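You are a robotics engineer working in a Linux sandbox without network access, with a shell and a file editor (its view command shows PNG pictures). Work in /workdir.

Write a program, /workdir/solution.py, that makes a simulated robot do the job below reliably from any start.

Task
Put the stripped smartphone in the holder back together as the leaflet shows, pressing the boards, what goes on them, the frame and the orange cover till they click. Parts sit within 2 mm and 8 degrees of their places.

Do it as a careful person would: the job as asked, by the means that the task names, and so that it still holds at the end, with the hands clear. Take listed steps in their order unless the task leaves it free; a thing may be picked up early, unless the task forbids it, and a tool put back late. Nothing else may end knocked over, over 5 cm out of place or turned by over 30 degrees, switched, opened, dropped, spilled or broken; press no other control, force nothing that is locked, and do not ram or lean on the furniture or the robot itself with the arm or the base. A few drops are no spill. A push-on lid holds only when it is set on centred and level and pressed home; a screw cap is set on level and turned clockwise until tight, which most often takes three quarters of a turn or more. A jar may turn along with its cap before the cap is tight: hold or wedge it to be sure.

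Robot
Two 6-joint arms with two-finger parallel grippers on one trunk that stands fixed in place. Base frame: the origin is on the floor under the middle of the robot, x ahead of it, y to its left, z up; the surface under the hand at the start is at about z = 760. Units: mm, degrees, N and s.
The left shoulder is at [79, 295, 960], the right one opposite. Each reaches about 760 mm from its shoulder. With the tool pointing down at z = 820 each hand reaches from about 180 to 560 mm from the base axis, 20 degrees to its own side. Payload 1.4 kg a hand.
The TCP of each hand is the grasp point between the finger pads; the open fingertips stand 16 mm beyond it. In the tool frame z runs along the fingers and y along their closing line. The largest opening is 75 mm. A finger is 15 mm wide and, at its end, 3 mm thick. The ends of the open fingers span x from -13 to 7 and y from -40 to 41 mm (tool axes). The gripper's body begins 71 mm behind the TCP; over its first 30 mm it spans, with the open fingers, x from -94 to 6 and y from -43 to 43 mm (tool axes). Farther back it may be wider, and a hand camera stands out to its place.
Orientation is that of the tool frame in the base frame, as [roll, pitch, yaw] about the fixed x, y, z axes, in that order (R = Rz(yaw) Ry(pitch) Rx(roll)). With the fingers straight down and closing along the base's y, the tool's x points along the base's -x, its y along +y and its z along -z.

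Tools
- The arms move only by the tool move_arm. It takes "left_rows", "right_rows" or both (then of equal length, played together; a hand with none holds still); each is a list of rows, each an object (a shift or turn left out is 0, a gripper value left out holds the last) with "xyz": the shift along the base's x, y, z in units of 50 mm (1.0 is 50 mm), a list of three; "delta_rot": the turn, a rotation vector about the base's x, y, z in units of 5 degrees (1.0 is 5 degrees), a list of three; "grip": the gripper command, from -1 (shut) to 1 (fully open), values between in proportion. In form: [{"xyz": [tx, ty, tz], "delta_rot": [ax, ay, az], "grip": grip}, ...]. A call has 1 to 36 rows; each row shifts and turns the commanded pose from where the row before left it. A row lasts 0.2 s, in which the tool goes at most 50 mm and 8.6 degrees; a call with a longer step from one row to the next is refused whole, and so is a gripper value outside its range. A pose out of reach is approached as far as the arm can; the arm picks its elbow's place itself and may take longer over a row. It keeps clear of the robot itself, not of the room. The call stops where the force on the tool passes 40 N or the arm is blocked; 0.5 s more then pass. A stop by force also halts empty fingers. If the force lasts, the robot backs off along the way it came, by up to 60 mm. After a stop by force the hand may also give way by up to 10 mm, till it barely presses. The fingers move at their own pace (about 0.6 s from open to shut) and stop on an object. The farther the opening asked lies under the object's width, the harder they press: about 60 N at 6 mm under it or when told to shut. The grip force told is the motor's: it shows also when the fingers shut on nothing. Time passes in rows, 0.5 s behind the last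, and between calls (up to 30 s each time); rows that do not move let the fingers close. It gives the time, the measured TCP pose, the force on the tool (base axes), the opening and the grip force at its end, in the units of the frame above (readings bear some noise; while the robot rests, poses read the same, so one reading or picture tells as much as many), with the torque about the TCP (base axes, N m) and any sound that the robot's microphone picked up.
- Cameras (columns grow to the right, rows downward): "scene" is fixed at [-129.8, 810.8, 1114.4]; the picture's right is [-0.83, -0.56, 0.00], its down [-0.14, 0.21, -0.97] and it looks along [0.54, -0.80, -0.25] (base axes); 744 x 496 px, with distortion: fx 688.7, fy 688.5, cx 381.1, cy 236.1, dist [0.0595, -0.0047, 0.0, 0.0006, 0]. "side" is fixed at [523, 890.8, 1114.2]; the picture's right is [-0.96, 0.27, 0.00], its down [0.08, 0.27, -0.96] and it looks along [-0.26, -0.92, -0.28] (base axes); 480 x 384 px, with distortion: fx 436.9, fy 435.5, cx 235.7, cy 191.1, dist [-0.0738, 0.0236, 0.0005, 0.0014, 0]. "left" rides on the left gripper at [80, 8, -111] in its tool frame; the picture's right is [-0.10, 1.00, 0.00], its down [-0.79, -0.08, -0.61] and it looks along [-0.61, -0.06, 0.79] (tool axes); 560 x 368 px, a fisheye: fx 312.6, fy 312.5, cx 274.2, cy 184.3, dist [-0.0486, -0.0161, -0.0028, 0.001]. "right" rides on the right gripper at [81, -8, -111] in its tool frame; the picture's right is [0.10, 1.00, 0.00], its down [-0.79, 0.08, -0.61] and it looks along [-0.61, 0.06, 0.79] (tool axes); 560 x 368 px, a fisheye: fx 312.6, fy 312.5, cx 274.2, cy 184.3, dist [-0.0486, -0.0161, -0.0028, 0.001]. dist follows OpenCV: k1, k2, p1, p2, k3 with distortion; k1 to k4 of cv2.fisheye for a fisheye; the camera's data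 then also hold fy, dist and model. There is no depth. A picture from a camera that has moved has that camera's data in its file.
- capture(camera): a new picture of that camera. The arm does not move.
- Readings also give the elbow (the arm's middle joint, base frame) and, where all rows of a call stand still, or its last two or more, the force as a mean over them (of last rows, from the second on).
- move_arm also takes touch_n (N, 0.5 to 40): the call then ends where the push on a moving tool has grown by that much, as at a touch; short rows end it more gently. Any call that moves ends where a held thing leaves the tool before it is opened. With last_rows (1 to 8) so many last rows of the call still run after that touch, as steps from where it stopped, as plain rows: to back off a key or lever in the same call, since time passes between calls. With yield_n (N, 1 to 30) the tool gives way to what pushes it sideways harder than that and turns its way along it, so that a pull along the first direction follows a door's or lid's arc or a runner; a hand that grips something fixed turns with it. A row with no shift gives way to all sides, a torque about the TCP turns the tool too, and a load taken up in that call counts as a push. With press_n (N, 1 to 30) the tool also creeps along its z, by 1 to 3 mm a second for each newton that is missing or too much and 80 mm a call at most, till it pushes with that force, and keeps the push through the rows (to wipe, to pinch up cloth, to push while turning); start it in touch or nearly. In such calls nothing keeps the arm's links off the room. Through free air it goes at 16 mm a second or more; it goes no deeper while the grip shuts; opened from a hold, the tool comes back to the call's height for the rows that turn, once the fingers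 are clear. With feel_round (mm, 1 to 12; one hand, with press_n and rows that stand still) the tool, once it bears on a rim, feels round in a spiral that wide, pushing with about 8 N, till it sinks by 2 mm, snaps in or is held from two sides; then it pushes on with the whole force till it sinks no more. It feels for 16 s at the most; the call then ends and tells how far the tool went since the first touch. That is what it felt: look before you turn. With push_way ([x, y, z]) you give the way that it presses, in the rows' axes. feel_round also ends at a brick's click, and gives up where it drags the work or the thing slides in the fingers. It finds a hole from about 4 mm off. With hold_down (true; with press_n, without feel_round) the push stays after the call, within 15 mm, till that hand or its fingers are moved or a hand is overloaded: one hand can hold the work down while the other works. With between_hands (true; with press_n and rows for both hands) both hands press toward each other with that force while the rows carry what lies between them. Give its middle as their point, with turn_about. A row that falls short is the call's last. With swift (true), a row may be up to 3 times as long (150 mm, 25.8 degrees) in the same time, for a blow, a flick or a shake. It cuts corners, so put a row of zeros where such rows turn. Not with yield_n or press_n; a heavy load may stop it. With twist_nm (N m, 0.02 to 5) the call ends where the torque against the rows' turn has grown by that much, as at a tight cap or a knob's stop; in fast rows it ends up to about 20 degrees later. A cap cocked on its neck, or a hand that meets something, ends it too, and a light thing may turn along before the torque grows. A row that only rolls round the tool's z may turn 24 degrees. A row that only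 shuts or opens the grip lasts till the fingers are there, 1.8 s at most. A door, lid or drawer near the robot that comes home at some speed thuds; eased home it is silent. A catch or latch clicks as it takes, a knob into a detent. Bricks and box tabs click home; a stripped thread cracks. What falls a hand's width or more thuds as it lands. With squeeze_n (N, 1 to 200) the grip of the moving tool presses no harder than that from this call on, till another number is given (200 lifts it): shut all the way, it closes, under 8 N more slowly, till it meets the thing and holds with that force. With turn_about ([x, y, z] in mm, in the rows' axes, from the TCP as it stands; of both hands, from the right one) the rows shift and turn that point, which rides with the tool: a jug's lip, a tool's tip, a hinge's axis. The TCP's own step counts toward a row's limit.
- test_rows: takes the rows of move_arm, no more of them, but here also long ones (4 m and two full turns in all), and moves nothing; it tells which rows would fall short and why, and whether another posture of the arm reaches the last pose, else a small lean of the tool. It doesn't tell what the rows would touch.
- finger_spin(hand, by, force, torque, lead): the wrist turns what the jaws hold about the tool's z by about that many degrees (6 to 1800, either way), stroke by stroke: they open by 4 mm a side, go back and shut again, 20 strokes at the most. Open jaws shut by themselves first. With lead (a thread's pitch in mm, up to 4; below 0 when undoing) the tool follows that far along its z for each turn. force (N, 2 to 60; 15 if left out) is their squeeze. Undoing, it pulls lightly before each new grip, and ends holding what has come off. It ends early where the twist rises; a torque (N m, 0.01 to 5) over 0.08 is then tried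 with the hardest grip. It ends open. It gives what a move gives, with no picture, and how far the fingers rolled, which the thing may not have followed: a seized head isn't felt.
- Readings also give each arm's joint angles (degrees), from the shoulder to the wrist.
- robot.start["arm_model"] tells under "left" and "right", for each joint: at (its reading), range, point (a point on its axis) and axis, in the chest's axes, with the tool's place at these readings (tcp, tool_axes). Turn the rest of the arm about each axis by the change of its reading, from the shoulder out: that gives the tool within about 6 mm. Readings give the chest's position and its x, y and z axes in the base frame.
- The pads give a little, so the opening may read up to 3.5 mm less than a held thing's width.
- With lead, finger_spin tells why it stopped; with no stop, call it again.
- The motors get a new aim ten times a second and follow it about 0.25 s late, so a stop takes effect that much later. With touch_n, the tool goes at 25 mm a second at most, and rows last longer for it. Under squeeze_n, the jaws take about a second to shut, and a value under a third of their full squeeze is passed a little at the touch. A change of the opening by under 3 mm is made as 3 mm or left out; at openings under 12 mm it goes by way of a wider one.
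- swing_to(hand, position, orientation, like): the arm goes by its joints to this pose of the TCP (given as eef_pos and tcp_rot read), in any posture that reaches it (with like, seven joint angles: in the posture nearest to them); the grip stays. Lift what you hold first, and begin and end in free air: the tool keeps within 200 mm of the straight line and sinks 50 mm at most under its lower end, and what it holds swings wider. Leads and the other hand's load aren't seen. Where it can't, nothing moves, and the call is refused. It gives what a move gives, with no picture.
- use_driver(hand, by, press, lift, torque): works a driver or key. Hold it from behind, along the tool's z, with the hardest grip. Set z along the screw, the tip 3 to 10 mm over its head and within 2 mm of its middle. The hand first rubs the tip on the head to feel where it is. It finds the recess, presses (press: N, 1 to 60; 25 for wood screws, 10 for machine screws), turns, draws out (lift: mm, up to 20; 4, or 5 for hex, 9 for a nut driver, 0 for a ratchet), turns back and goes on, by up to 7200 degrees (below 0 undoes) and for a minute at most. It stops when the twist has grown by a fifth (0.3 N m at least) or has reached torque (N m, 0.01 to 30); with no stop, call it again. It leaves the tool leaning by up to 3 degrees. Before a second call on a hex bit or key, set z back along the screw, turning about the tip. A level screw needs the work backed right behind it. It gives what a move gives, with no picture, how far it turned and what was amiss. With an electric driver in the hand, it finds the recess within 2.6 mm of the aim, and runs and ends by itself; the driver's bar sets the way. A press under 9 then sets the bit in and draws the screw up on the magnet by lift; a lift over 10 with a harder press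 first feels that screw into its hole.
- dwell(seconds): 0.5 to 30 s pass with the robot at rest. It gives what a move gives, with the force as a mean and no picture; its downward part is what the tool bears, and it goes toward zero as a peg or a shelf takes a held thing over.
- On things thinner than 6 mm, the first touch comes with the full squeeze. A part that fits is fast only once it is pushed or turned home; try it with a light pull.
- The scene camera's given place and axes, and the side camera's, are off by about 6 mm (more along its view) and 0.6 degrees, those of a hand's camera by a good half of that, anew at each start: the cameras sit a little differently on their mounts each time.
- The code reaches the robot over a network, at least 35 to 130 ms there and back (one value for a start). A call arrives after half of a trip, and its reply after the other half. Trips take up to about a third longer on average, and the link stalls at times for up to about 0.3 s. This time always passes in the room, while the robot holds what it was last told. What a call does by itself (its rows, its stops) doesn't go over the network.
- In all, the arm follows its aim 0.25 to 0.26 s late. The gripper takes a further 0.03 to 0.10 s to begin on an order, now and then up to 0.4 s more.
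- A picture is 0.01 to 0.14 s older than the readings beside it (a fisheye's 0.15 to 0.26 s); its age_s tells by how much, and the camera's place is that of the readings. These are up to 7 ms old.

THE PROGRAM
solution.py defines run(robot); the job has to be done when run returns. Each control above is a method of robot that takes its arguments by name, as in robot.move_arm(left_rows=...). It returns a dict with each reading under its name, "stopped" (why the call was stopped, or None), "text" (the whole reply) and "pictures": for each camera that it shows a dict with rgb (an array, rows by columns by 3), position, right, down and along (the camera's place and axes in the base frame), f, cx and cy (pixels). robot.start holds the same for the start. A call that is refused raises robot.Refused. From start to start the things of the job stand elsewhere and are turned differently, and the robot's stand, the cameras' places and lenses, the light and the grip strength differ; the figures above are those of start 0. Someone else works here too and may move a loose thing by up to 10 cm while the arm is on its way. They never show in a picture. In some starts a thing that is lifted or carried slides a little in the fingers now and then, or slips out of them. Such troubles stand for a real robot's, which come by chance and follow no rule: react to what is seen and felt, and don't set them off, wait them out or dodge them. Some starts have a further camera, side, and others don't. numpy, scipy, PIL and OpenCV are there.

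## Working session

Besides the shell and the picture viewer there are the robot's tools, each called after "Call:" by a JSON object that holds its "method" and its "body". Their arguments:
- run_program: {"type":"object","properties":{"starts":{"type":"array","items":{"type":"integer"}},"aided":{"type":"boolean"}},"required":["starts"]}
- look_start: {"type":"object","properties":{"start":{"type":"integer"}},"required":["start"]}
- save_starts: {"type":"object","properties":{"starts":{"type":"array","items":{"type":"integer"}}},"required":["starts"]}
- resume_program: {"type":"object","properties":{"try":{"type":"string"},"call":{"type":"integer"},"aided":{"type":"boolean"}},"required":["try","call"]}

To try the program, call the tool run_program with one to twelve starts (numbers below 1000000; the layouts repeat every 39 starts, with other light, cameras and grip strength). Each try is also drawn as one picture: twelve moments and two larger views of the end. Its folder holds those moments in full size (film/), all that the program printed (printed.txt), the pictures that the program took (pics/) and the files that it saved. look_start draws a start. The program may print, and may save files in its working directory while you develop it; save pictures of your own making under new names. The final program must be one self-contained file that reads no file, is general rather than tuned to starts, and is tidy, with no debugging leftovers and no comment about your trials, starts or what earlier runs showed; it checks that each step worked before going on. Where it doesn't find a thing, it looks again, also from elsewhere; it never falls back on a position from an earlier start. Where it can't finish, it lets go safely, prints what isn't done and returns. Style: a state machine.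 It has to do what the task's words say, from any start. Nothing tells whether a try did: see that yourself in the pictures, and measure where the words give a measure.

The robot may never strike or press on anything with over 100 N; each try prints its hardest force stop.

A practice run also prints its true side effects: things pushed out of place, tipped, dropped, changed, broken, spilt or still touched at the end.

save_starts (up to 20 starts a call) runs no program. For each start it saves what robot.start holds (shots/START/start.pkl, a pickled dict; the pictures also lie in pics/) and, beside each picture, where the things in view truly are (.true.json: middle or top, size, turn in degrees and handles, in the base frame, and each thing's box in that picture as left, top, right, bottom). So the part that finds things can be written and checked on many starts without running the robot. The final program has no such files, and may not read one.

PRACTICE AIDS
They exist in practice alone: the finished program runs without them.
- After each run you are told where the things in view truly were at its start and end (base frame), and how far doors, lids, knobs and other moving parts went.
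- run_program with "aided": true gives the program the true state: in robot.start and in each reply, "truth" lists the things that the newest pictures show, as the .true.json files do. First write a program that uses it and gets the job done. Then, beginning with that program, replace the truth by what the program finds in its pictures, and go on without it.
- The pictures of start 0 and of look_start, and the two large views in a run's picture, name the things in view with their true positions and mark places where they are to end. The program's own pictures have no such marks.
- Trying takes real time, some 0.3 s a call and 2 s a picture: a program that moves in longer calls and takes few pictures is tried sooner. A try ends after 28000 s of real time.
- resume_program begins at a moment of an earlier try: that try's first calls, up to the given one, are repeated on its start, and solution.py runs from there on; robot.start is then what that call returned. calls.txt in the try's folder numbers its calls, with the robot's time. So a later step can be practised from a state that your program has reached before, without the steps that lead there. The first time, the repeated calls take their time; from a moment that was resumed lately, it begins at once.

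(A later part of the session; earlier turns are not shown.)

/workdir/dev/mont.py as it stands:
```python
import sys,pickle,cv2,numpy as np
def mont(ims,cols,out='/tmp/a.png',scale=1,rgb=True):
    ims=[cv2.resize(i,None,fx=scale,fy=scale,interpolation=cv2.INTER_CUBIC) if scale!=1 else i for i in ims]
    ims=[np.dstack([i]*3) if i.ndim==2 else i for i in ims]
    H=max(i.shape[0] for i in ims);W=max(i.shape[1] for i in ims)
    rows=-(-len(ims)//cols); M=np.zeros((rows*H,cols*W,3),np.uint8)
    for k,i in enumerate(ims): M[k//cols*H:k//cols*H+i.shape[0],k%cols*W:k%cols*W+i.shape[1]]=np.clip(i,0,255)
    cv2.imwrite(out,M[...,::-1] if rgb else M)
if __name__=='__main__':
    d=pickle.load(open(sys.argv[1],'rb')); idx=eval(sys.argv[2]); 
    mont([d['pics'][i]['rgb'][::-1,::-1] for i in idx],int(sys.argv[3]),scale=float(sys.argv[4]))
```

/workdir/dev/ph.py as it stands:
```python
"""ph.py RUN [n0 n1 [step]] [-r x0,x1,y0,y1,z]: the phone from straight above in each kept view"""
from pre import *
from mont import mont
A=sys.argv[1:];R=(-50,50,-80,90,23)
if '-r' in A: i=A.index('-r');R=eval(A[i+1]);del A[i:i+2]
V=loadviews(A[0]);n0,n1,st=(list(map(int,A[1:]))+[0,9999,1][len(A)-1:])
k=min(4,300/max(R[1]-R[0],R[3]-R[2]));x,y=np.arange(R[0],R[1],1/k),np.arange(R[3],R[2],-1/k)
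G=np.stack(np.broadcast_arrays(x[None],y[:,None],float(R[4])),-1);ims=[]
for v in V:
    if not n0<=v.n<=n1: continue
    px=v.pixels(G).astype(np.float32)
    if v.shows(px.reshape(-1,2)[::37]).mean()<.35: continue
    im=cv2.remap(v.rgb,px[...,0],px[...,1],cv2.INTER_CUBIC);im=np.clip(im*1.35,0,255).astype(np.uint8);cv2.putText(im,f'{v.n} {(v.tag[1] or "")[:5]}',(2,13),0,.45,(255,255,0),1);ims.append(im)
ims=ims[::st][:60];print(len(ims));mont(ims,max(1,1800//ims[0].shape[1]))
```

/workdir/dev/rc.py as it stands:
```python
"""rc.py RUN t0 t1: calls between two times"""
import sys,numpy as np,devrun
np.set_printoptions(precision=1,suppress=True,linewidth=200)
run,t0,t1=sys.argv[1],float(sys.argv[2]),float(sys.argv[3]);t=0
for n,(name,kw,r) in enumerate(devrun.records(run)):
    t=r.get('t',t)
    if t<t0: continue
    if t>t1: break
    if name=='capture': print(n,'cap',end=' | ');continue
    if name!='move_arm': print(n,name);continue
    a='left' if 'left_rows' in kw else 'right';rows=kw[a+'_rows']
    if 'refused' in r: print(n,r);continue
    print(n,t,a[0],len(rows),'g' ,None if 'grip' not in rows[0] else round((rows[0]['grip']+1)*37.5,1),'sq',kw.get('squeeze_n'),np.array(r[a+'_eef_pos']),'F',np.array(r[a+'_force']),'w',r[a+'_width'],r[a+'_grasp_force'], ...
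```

View /tmp/a.png

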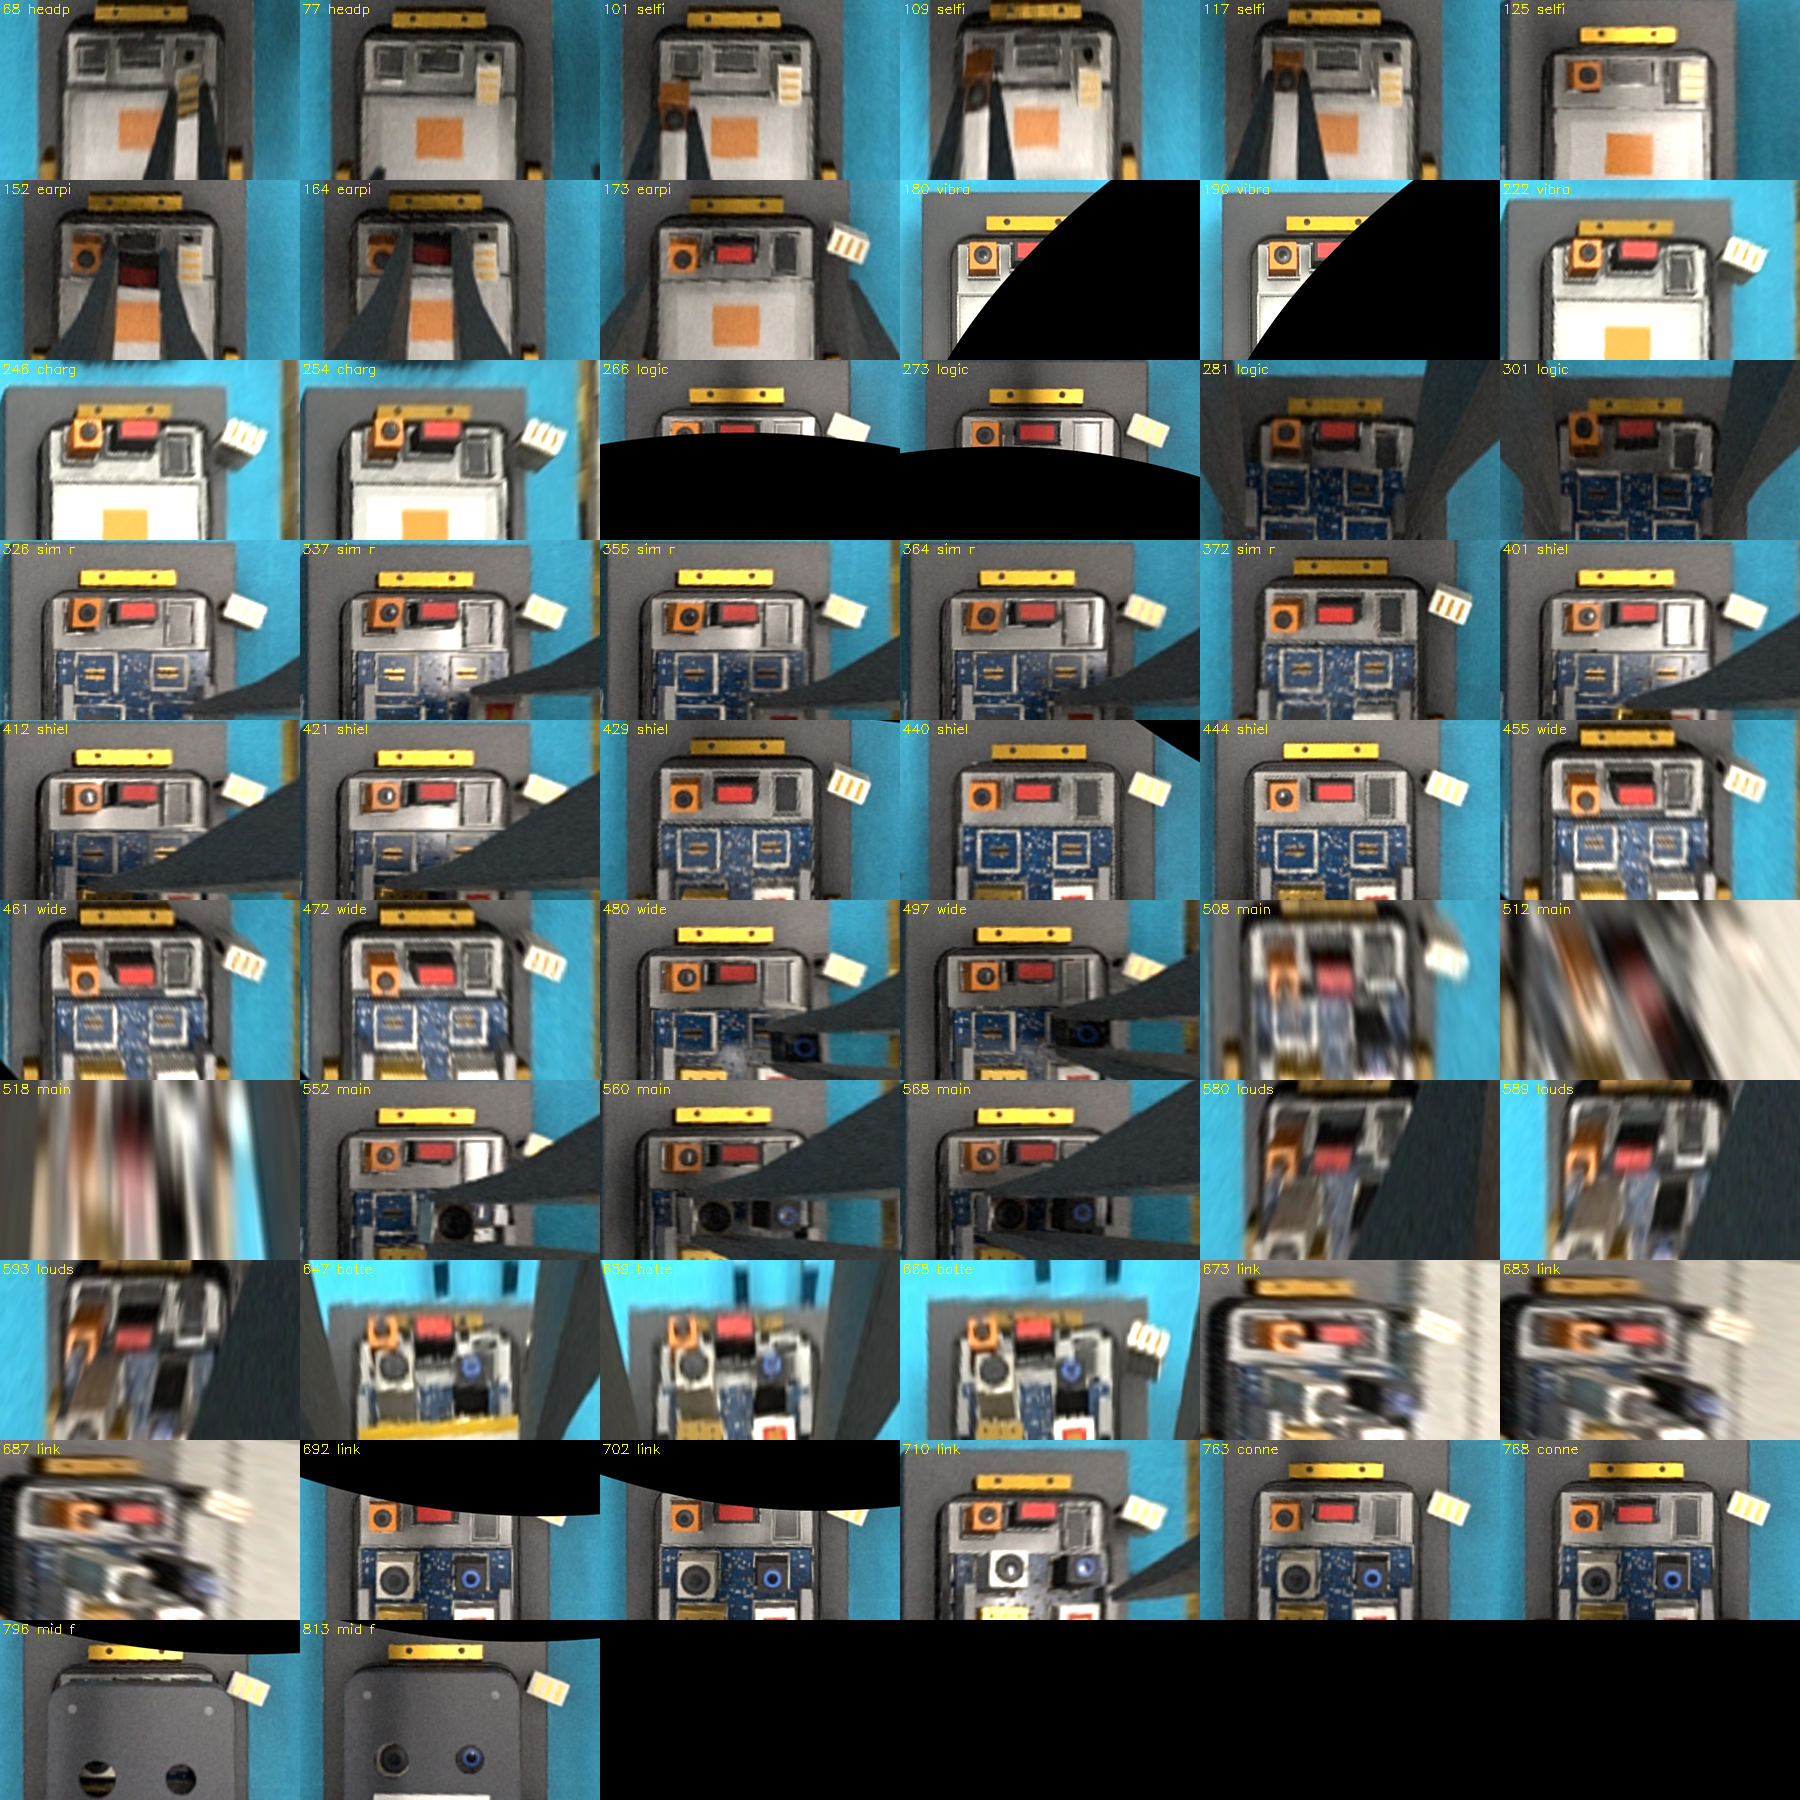

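```bash
cd /workdir/dev; python rc.py 029_start156 250 268; grep -A22 "INSERT earp" /workdir/runs/029_start178/log.txt | cut -c1-150 | grep -v "^== NEXT"| head -14;  grep -A14 "INSERT earp" /workdir/runs/029_start180/log.txt | cut -c1-150| head -14; for r in /workdir/runs/029*; do echo $r $(grep -A1 "PLAN earp" $r/log.txt | grep hold | tail -1) $(grep -B2 "CHECK earp" $r/log.txt | grep opened | head -1); done
```

```text
159 250.8 l 2 g None sq None [459.5  97.8 807.4] F [ 0.7 -1.5  2.8] w 12.7 41.7  
160 251.8 l 2 g None sq None [456.2  96.6 806.4] F [0.3 0.9 2.1] w 12.7 42.9  
161 252.8 l 2 g None sq None [456.4  99.7 806.3] F [ 2.  -0.9  3. ] w 12.7 42.8  
162 253.9 l 2 g None sq None [456.2 100.7 806.1] F [ 0.2 -0.1  2.9] w 12.7 42.8  
163 254.9 l 2 g None sq None [456.2 100.3 806.1] F [ 0.3 -1.5  2.9] w 12.7 42.7  
164 cap | 165 256.5 l 4 g None sq None [456.7  97.2 804.1] F [-1.3  1.5  4.3] w 12.7 42.5  
166 257.8 l 3 g None sq None [458.6  94.8 804.1] F [-2.1  1.5  4.9] w 12.7 43.1  
167 cap | 168 259.1 l 2 g None sq None [459.6  96.2 805.7] F [ 3.  -1.4 -0.5] w 12.7 42.4  
169 259.9 l 1 g None sq None [460.   95.8 806. ] F [ 4.5 -3.5  0.1] w 12.7 42.2  
170 261.1 l 3 g 16.4 sq 10 [462.3  95.8 808.6] F [ 1.2 -0.7  1.3] w 16.7 0.0  
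171 263.4 l 8 g None sq None [464.5  95.1 826.6] F [-0.2  1.3 -0.6] w 16.7 0.0  
172 265.7 l 7 g 55.6 sq 45 [464.5  94.9 826.6] F [ 0.5  0.  -0.3] w 55.8 0.0  
173 cap | == INSERT earpiece t 735.5 cpu 112
  q [ 29.65  56.28  59.58  37.21 105.14  26.41]
  held share 0.41 like 0.59 [-0.01  0.    0.02  0.02 -0.55 -0.02]
  landed 2 [-0.03  0.22  2.65] -> [-0.22  0.01  0.59] yaw 0.1
  dragged 0 [0.16 1.   1.83 2.8 ]
  dragged 1 [0.   1.49 1.99 2.64]
  cornered [-1.  1.] [-0.41  0.2  -0.19] yaw 0.3
  level [ 0.59  0.43  0.   -0.91  0.2   0.18]
  opened 2.55 0.1 [-0.2  -0.5   0.39] {'snap': 0, 'pop': 0}
== CHECK earpiece t 766.1 cpu 113
  check share 0.57 like 0.50 [-0.48  0.07 -0.23  1.04  0.23  2.89]
== PLAN vibration motor t 771.8 cpu 114
== EXAMINE vibration motor t 771.8 cpu 114
  examined vibration motor 0.35 0.0 [  71.51 -242.85    0.      0.      0.     -6.7 ]
== INSERT earpiece t 584.1 cpu 142
  q [19.59 50.03 69.14 59.13 90.59 16.58]
  held share 0.63 like 0.44 [ 0.11  0.   -0.12 -0.01  0.38  0.04]
  landed 2 [0.31 0.09 3.35] -> [-0.85  0.28  0.55] yaw -0.3
  dragged 0 [-2.06 -1.22  2.95]
  dragged 1 [2.58]
  cornered [1. 1.] [1.4  0.12 0.16] yaw -0.2
  level [ 1.3   0.23 -0.51 -1.43  0.81  0.3 ]
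  opened 2.65 0.1 [ 0.11 -0.    0.  ] {'snap': 0, 'pop': 0}
== CHECK earpiece t 608.8 cpu 143
  check share 0.65 like 0.36 [ 0.73  0.31  0.42 -1.12  0.16  0.41]
== NEXT earpiece t 616.2 cpu 144
== PLAN vibration motor t 616.2 cpu 144
  hold ('left', 0, -90, 1) 0.3 (0, 0) False
/workdir/runs/029_start156 hold ('left', 0, -90, 0) -3.2 (0, 0) False opened 2.75 0.0 [ 2.26 -0.02 2.55] {'snap': 0, 'pop': 0}
/workdir/runs/029_start162 hold ('left', 1, 0, 0) -4.9 (0, 0) False opened 2.55 0.1 [ 0.18 -0.28 -0.01] {'snap': 0, 'pop': 0}
/workdir/runs/029_start167 hold ('left', 1, 0, 0) -4.7 (0, 0) False opened 2.55 0.0 [ 0.11 -0.2 0.2 ] {'snap': 0, 'pop': 0}
/workdir/runs/029_start169 hold ('left', 1, 0, 3) -0.9 (0, 0) False opened 2.65 0.1 [-0.21 -0.5 -0.12] {'snap': 0, 'pop': 0}
/workdir/runs/029_start170 hold ('right', 1, 0, 0) -4.9 (0, 0) False opened 2.55 0.0 [0.3 0.52 0.17] {'snap': 0, 'pop': 0}
/workdir/runs/029_start174 hold ('left', 1, 0, 3) -0.9 (0, 0) False opened 2.65 0.1 [-0.4 -0.71 2.1 ] {'snap': 0, 'pop': 0}
/workdir/runs/029_start178 hold ('left', 1, 0, 3) 1.1 (0, 0) False opened 2.55 0.1 [-0.2 -0.5 0.39] {'snap': 0, 'pop': 0}
/workdir/runs/029_start180 hold ('left', 1, 0, 0) -4.9 (0, 0) False opened 2.65 0.1 [ 0.11 -0. 0. ] {'snap': 0, 'pop': 0}
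/workdir/runs/029_start182 hold ('left', 1, 0, 0) -4.9 (0, 0) False opened 2.65 0.1 [ 0.51 -0.19 -0.18] {'snap': 0, 'pop': 0}
/workdir/runs/029_start186 hold ('left', 1, 0, 3) -0.9 (0, 0) False opened 2.65 0.0 [ 1.2 -1.18 0.16] {'snap': 0, 'pop': 0}
/workdir/runs/029_start192 hold ('left', 1, 0, 4) -0.7 (0, 0) False opened 2.35 0.1 [0.2 0.09 0.61] {'snap': 0, 'pop': 0}
/workdir/runs/029_start194 hold ('left', 0, 90, 0) -2.8 (0, 0) False opened 2.85 0.1 [ 0.91 -0.62 2.45] {'snap': 0, 'pop': 0}
```

```bash
cd /workdir/dev; python ph.py 029_start178 380 9999 3 -r '(-45,55,25,85,24)'; cp /tmp/a.png /tmp/b.png;  python ph.py 029_start180 250 700 1 -r '(-45,55,25,105,24)'
```

```text
58
59
```

View /tmp/b.png

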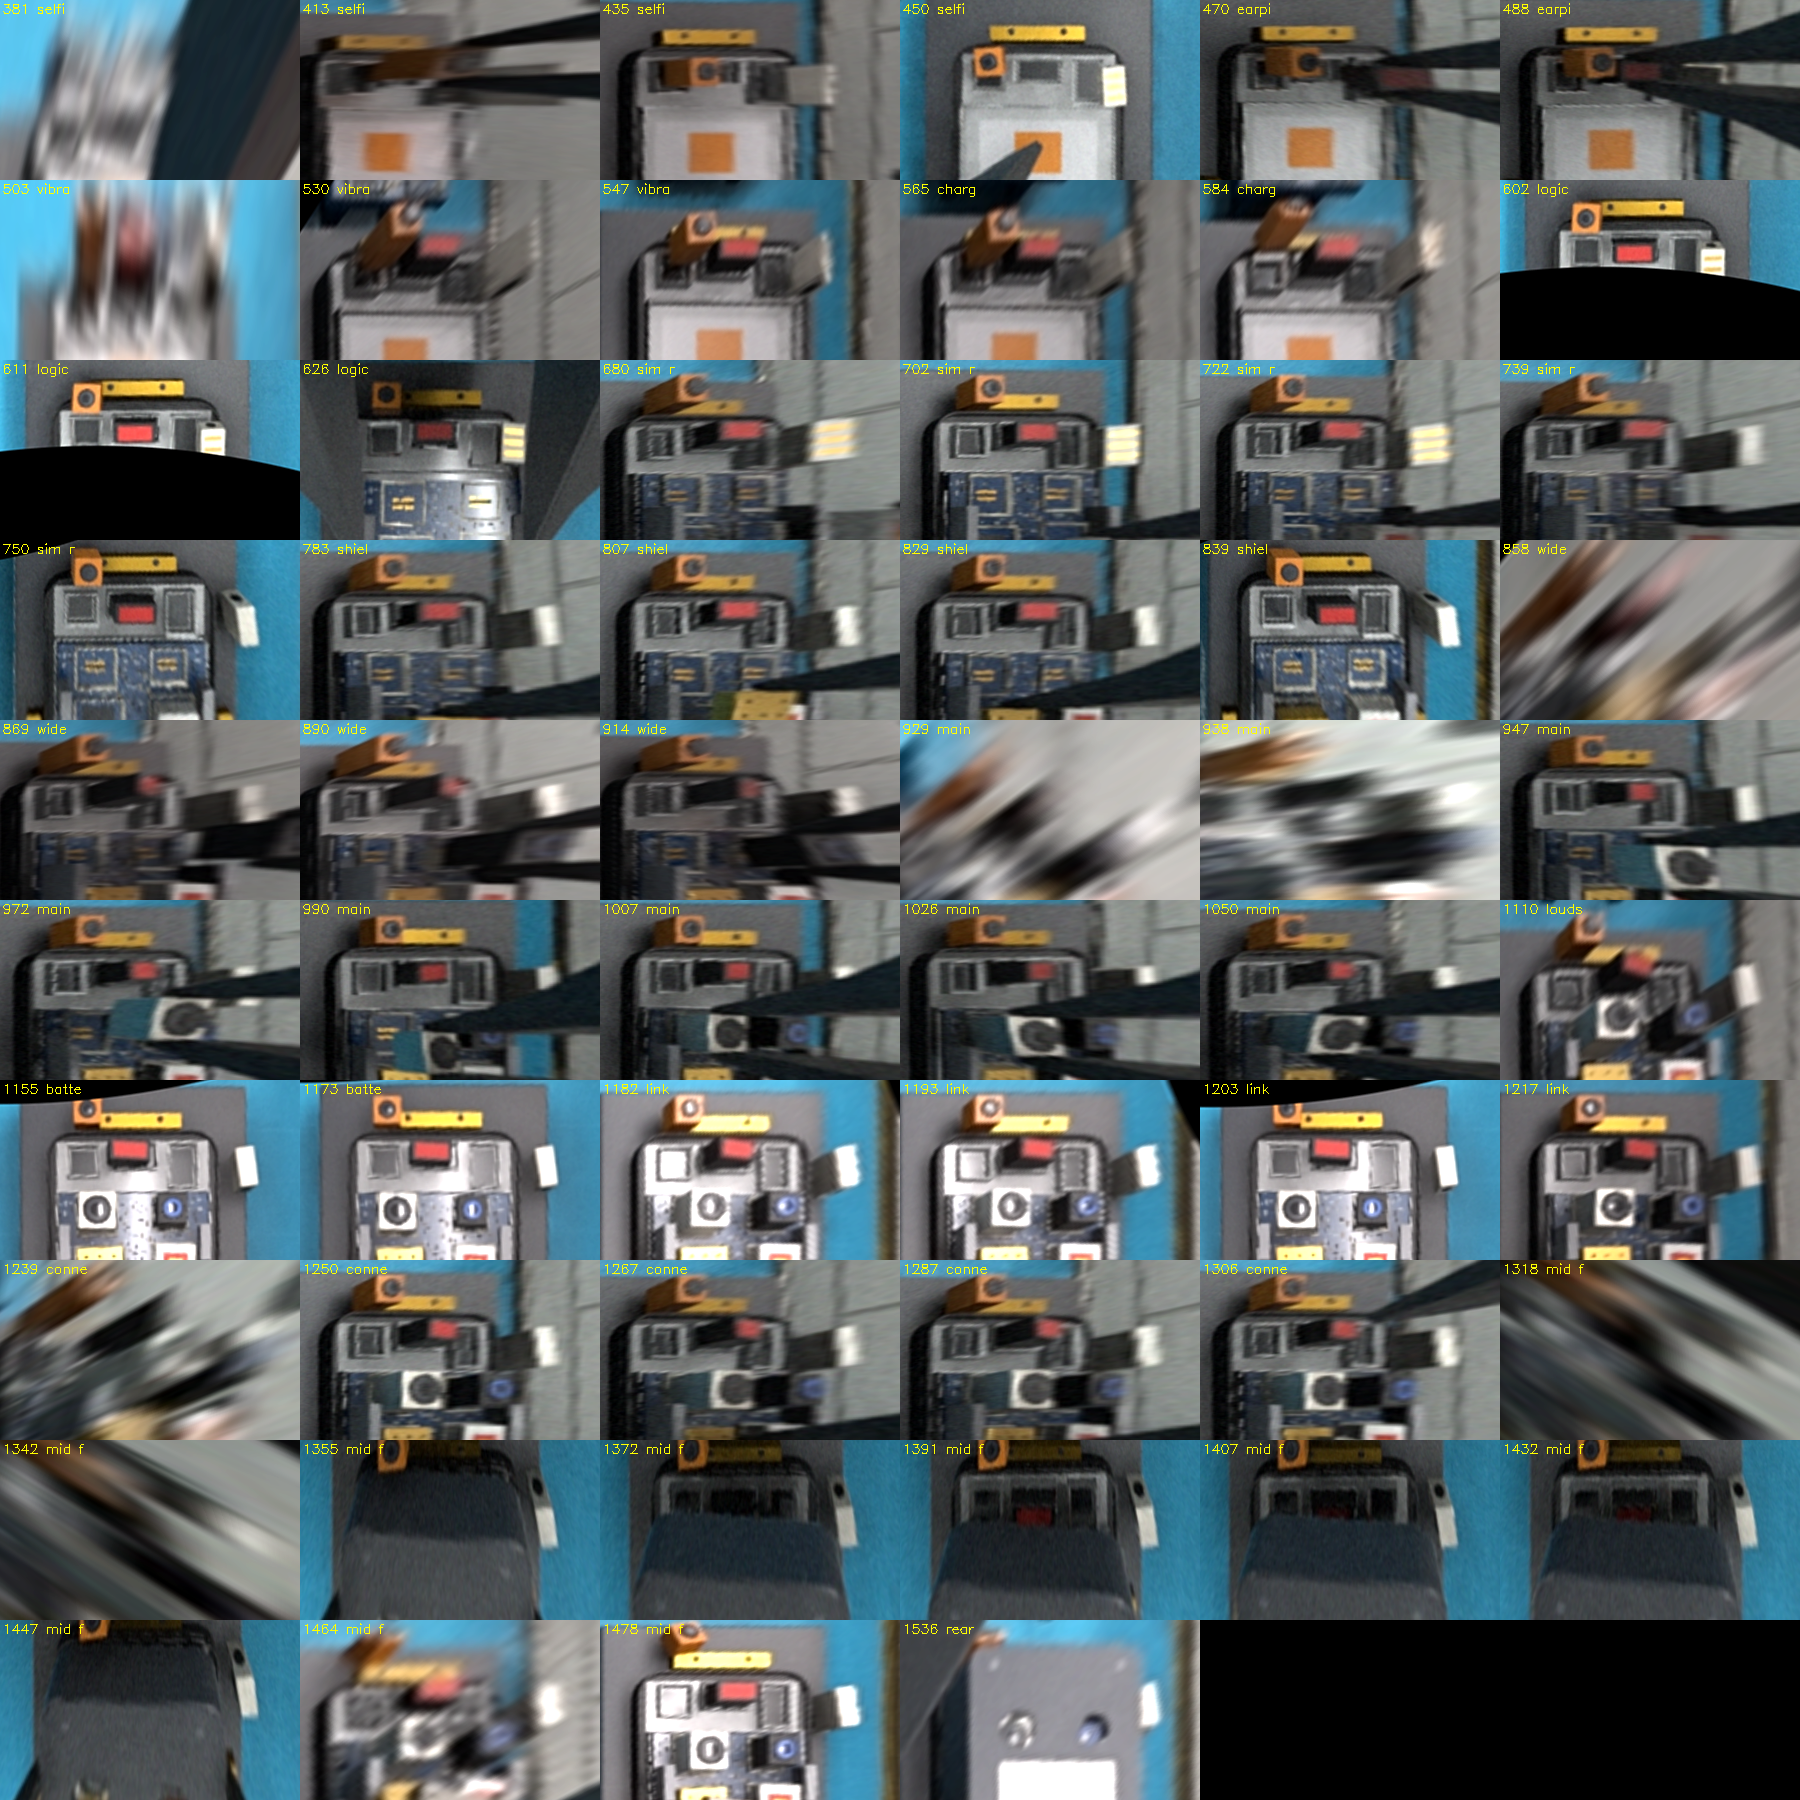

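View /tmp/a.png

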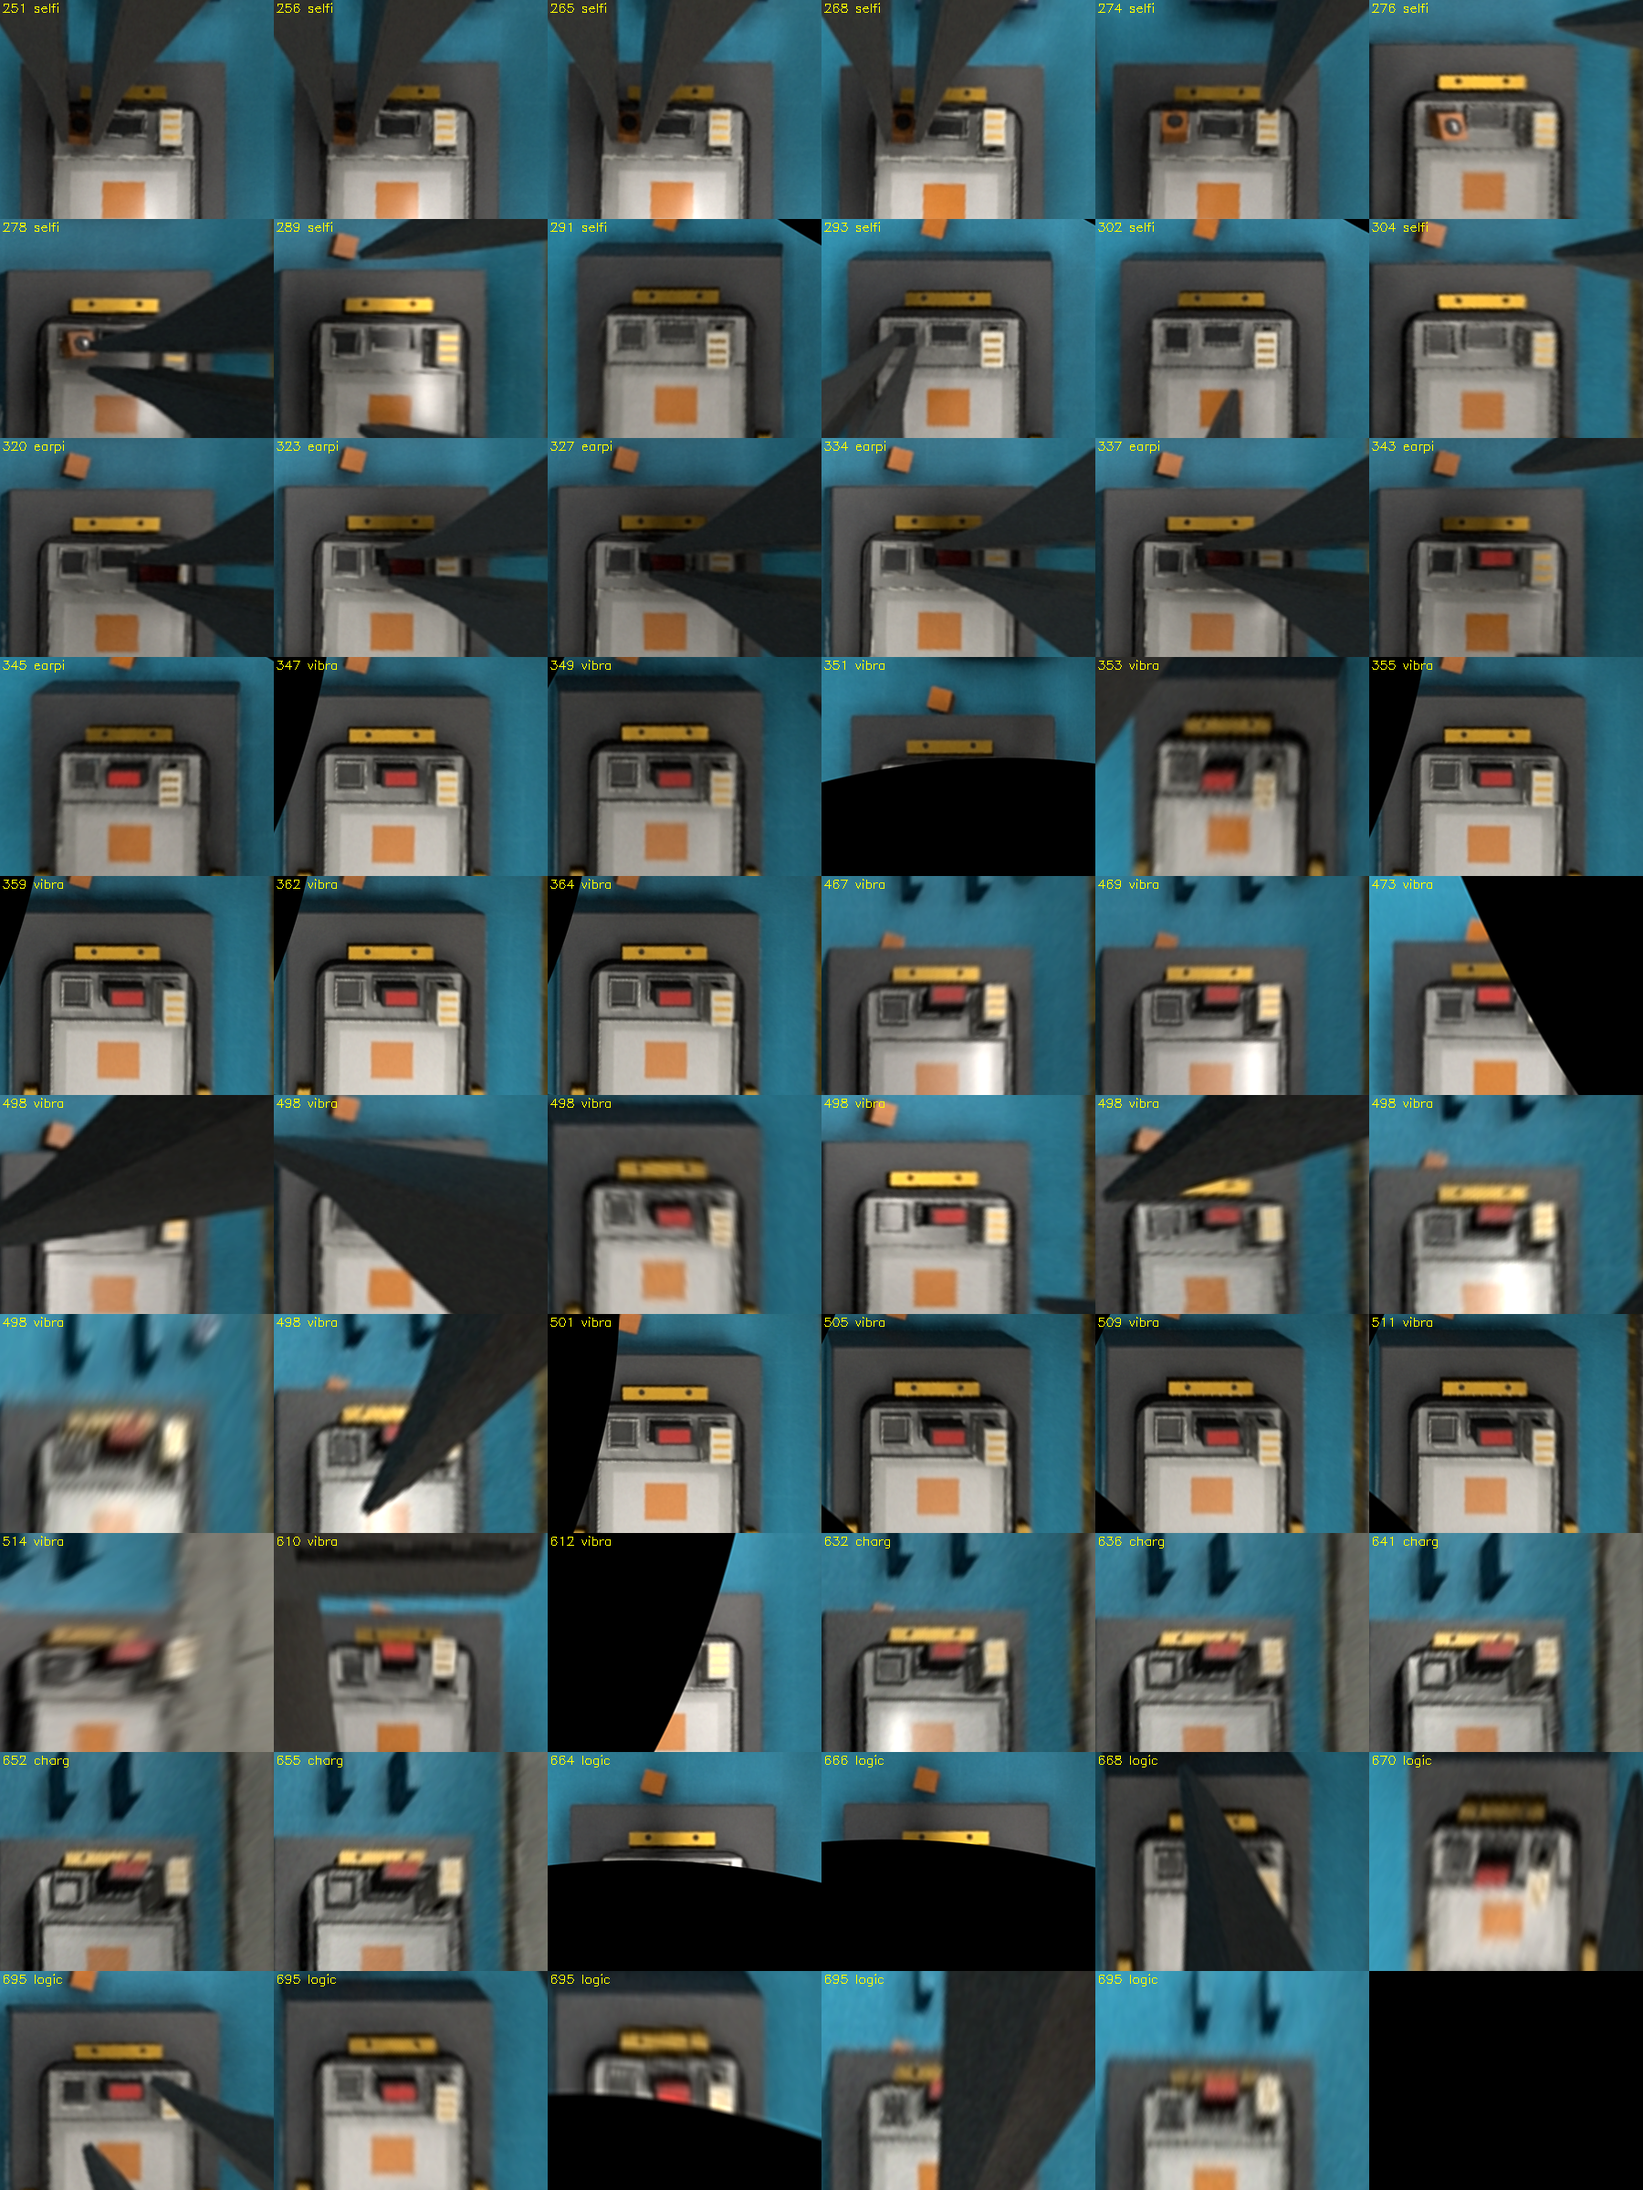

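```bash
cd /workdir/dev; ./lg 029_start178 'PLAN head' 135 | grep -v "near share\|held share" | cut -c1-140; ./lg 029_start180 'INSERT selfie' 30 | cut -c1-140
```

```text
== PLAN headphone module t 41.8
== EXAMINE headphone module t 41.8
 examined headphone module 0.56 -6.0 [-199.61 180.34 -2.05 -20.9 88.23 20.9 ]
== PLAN headphone module t 88.1
 hold ('left', 1, 0, 9) 19.6 (0, 0) [-167.53 -38.58 3.95 110.41 29.58 -110.41]
== PICK headphone module t 88.1
 spot 1.0 [-0. 3.85 -0.27 6.64 0. 0. ]
 at grasp 3 [-0.03 0.68 0.55 0. -0.06 0.08] [19.17 33.3 110.89 36.45 91.15 40.97]
 shut -1.0 out -10.09 3.0
== LAY_DOWN headphone module t 111.8
 opened 4.1 0.1 [-0.28 -0.11 0.1 ] {'snap': 0, 'pop': 0}
== PLAN headphone module t 129.2
== EXAMINE headphone module t 129.2
 examined headphone module 1.05 0.0 [-167.62 -38.01 3.95 108.33 32.45 -108.33]
== PLAN headphone module t 140.7
 hold ('left', 1, 180, -5) -0.5 (0, 0) [-170. -40. 0. 0. -0. 30.]
== PICK headphone module t 140.7
 spot 0.58 [-0. -0.64 0.02 -2.68 0. 0. ]
 at grasp 6 [1.12 0.3 -0.63 -0.15 -0.2 -0.2 ] [57.06 53.3 74.32 48.09 131.07 84.84]
 shut -1.0 out -0.3 3.0
== LAY_DOWN headphone module t 171.5
 opened 10.1 0.1 [-0.42 1.1 0.5 ] {'snap': 0, 'pop': 0}
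== PLAN headphone module t 191.0
== EXAMINE headphone module t 191.0
 examined headphone module 1.24 0.0 [-173.82 -39.62 5.7 172.44 51.65 0. ]
== PLAN headphone module t 203.2
 hold ('right', 0, 90, -21) 17.9 (0, 0) [-171.43 -42.47 6.45 -87.76 23.51 -23.51]
== PICK headphone module t 203.2
 spot 1.76 [-0.14 0.24 -0. -0. 0. 2.68]
 at grasp 5 [0.5 0.01 -0.62 0.3 0.07 -0.47] [55.34 59.56 72.52 62.97 120.39 -65.1 ]
 shut -0.9 out -2.25 3.0
== LAY_DOWN headphone module t 246.5
 opened 9.9 0.0 [0.19 -0.11 0.11] {'snap': 0, 'pop': 0}
== PLAN headphone module t 264.0
== EXAMINE headphone module t 264.0
 examined headphone module 0.60 0.0 [-173. -44.57 6.45 35.23 106.21 106.21]
== PLAN headphone module t 279.2
 hold ('left', 0, 90, -5) -3.2 (0, 0) [-170. -40. 0. 0. -0. 120.01]
== PICK headphone module t 279.2
 spot 0.21 [-0.35 0. -0.6 -0. 4.02 0. ]
 at grasp 8 [0.34 -1.03 0.15 0.85 -0.19 0.96] [37.56 53.97 73.41 49.2 50.74 -83.79]
 shut -1.1 out -1.66 3.0
== LAY_DOWN headphone module t 316.9
 opened 9.9 0.1 [-0.51 -0.19 0.09] {'snap': 0, 'pop': 0}
== PLAN headphone module t 331.8
== EXAMINE headphone module t 331.8
 examined headphone module 1.08 0.0 [-170.18 -40.32 0. 0. 0. 123.36]
== PLAN headphone module t 342.4
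 hold ('left', 1, 0, 3) -1.8 (0, 0) False
== PICK headphone module t 342.4
 spot 0.94 [0.32 0.3 -0. 0. -0. 4.02]
 at grasp 5 [0.28 0.58 -0.87 0.31 -0.26 -0.06] [45.43 41. 96.8 12.87 83.5 -12.05]
 shut -1.0 out 2.9 3.0
== INSERT headphone module t 362.1
 q [28.87 60.88 50.3 41.97 105.19 25.96]
 landed 3 [-0.6 0.23 2.92] -> [2.06 -0.75 1.11] yaw 0.4
 dragged 0 [-1.28 -0.78 -0.45 0.99 1.76 3.1 ]
 dragged 1 [-1.07 0.82 1.57 2.03 2.55 3.07]
 cornered [-1. 1.] [-0.81 -0.49 0.02] yaw 0.6
 level [2.28 -0.11 -0.88 -0.45 -0.26 0.15]
 landed 2 [0.37 -0.48 4.22] -> [2.2 -1.7 1.49] yaw -0.3
 dragged 1 [1.41]
 dragged 0 [-1.78 -1.13 -0.19 1.87 2.66 3.32]
 cornered [-1. -1.] [0.26 2.21 0.42] yaw -0.8
 landed 2 [0.02 -0.04 3.13] -> [1.13 -0.67 1.48] yaw 0.4
 dragged 0 [0.84 1.37 2.12]
 dragged 1 [-0.49 0.04 0.57 0.97 1.59 2.11]
 cornered [-1. 1.] [-0.65 -1.53 0.33] yaw 0.5
 landed 5 [-0.6 0.51 2.88] -> [3.34 -0.98 1.59] yaw -0.5
 landed 1 [-0.72 1.1 2.64] -> [2.45 0.42 1.26] yaw -0.2
 dragged 1 [-0.6 3.25]
 dragged 0 [0.37 0.7 0.9 1.33 1.56 2.74]
 cornered [-1. -1.] [-1.04 2.28 -0.17] yaw -0.7
 landed 2 [-0. -0.32 3.01] -> [0.65 -0.88 0.99] yaw 0.5
 dragged 0 [-0.13 0.21 0.94 1.88 3.28]
 dragged 1 [-0.95 -0.21 0.31 0.94 1.56 1.89]
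 cornered [-1. 1.] [-0.86 -1.57 0.29] yaw 0.5
== LAY_DOWN headphone module t 485.8
 opened 9.8 0.1 [-0.01 -0.09 0.09] {'snap': 0, 'pop': 0}
== PLAN headphone module t 500.8
 hold ('left', 0, 90, -3) -1.7 (0, 0) False
== PICK headphone module t 500.8
 spot 1.41 [1.94 -1.12 0. 0. 0. 0. ]
 at grasp 3 [0.22 0.3 0.35 -0.45 0.16 1.4 ] [62.04 55.97 77.14 46.19 120.9 -90.77]
 shut -0.9 out 2.38 3.0
== INSERT headphone module t 519.1
 q [14.99 75.27 30.56 66.53 62.64 107.64]
 settled 1.11
 landed 7 [-0.7 -0.28 3.17] -> [-0.23 -0.16 -0.3 ] yaw 0.4
 dragged 0 [0.14 0.45 1.05 2.02 2.33 2.92]
 dragged 1 [0.12 1.32 1.85 2.64]
 cornered [-1. 1.] [-1.4 -0.93 -0.68] yaw 0.4
 level [1.28 -0.17 0.52 -0.4 -0.14 -0.08]
 opened 2.9 0.0 [0.49 -0. -0. ] {'snap': 0, 'pop': 0}
== CHECK headphone module t 565.4
 check share 0.40 like 0.41 [0.47 -0.37 0.66 -1.18 8.09 1.59]
== RUB headphone module t 573.5
 rubbed [-0.44 1. ] [-7.04 5.85 -5.15]
== CHECK headphone module t 584.3
 check share 0.37 like 0.51 [1.76 -0.7 0.32 -3.39 4.6 -5.58]
== RUB headphone module t 589.7
 rubbed [-1. 0.55] [-8.35 4.2 -4.49]
== CHECK headphone module t 604.1
 check share 0.36 like 0.47 [1.25 -0.93 0.21 3.81 4.38 5.56]
== PLAN selfie camera t 609.3
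 hold ('right', 1, 0, 4) -0.5 (0, 0) False
== PICK selfie camera t 609.3
 spot 0.71 [0.79 0.97 0. 0. 0. 4.02]
 at grasp 4 [-0.92 1.26 0.93 0.3 -0.08 0.09] [13.47 42.63 96.74 11.59 65.22 -40.27]
== INSERT selfie camera t 481.1
 q [16.06 35.09 95.42 48.11 90.1 103.14]
 held share 0.75 like 0.47 [0.03 0.01 0.03 -0.81 0.04 -0.08]
 landed 2 [0.49 0.14 3.49] -> [2.67 0.51 0.58] yaw -0.3
 landed 2 [-1.54 -0.39 4.49] -> [-0.49 0.43 0.7 ] yaw -0.5
 dragged 0 [-0.74 0.88 2.04]
 dragged 1 [0.8 1.32 2.19]
 cornered [1. 1.] [1. -1.08 0.45] yaw -0.5
 level [1.53 -0.43 1.62 -0.82 0.78 -0.17]
 opened 2.6 0.1 [0.1 0. 0.1] {'snap': 0, 'pop': 0}
== CHECK selfie camera t 517.4
 check share 0.86 like 0.52 [0.8 -0.98 1.49 -12.38 0.53 2.9 ]
== RUB selfie camera t 524.1
 rubbed [-0.53 1. ] [-0.54 2.48 -0.4 ]
 rubbed [-0.53 1. ] [-1.49 3.11 -0.38]
 rubbed [-0.53 1. ] [-1.82 4.03 -0.27]
== CHECK selfie camera t 538.2
 check share 0.51 like 0.20 [1.51 2.73 -0.19 2.33 2.02 0.32]
== RUB selfie camera t 545.6
 rubbed [-0.51 -1. ] [-1.62 -2.06 -0.89]
 rubbed [-0.51 -1. ] [-1.61 -2.58 -0.79]
 rubbed [-0.51 -1. ] [-2.03 -2.9 -0.68]
== CHECK selfie camera t 557.6
 check share 0.44 like 0.17 [0.05 -0.26 0.66 -0.56 -1.34 0.05]
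== PLAN earpiece t 564.4
 hold ('left', 1, 0, 0) -4.9 (0, 0) False
== PICK earpiece t 564.4
 spot 0.68 [0.97 -0.11 0. 0. 0. 0. ]
 near share 0.85 like 0.16 [0. -0.02 -0. 0. 0. 0.15]
 near share 0.77 like 0.17 [-0.15 -0.09 -0. -0. 0. 0.18]
```

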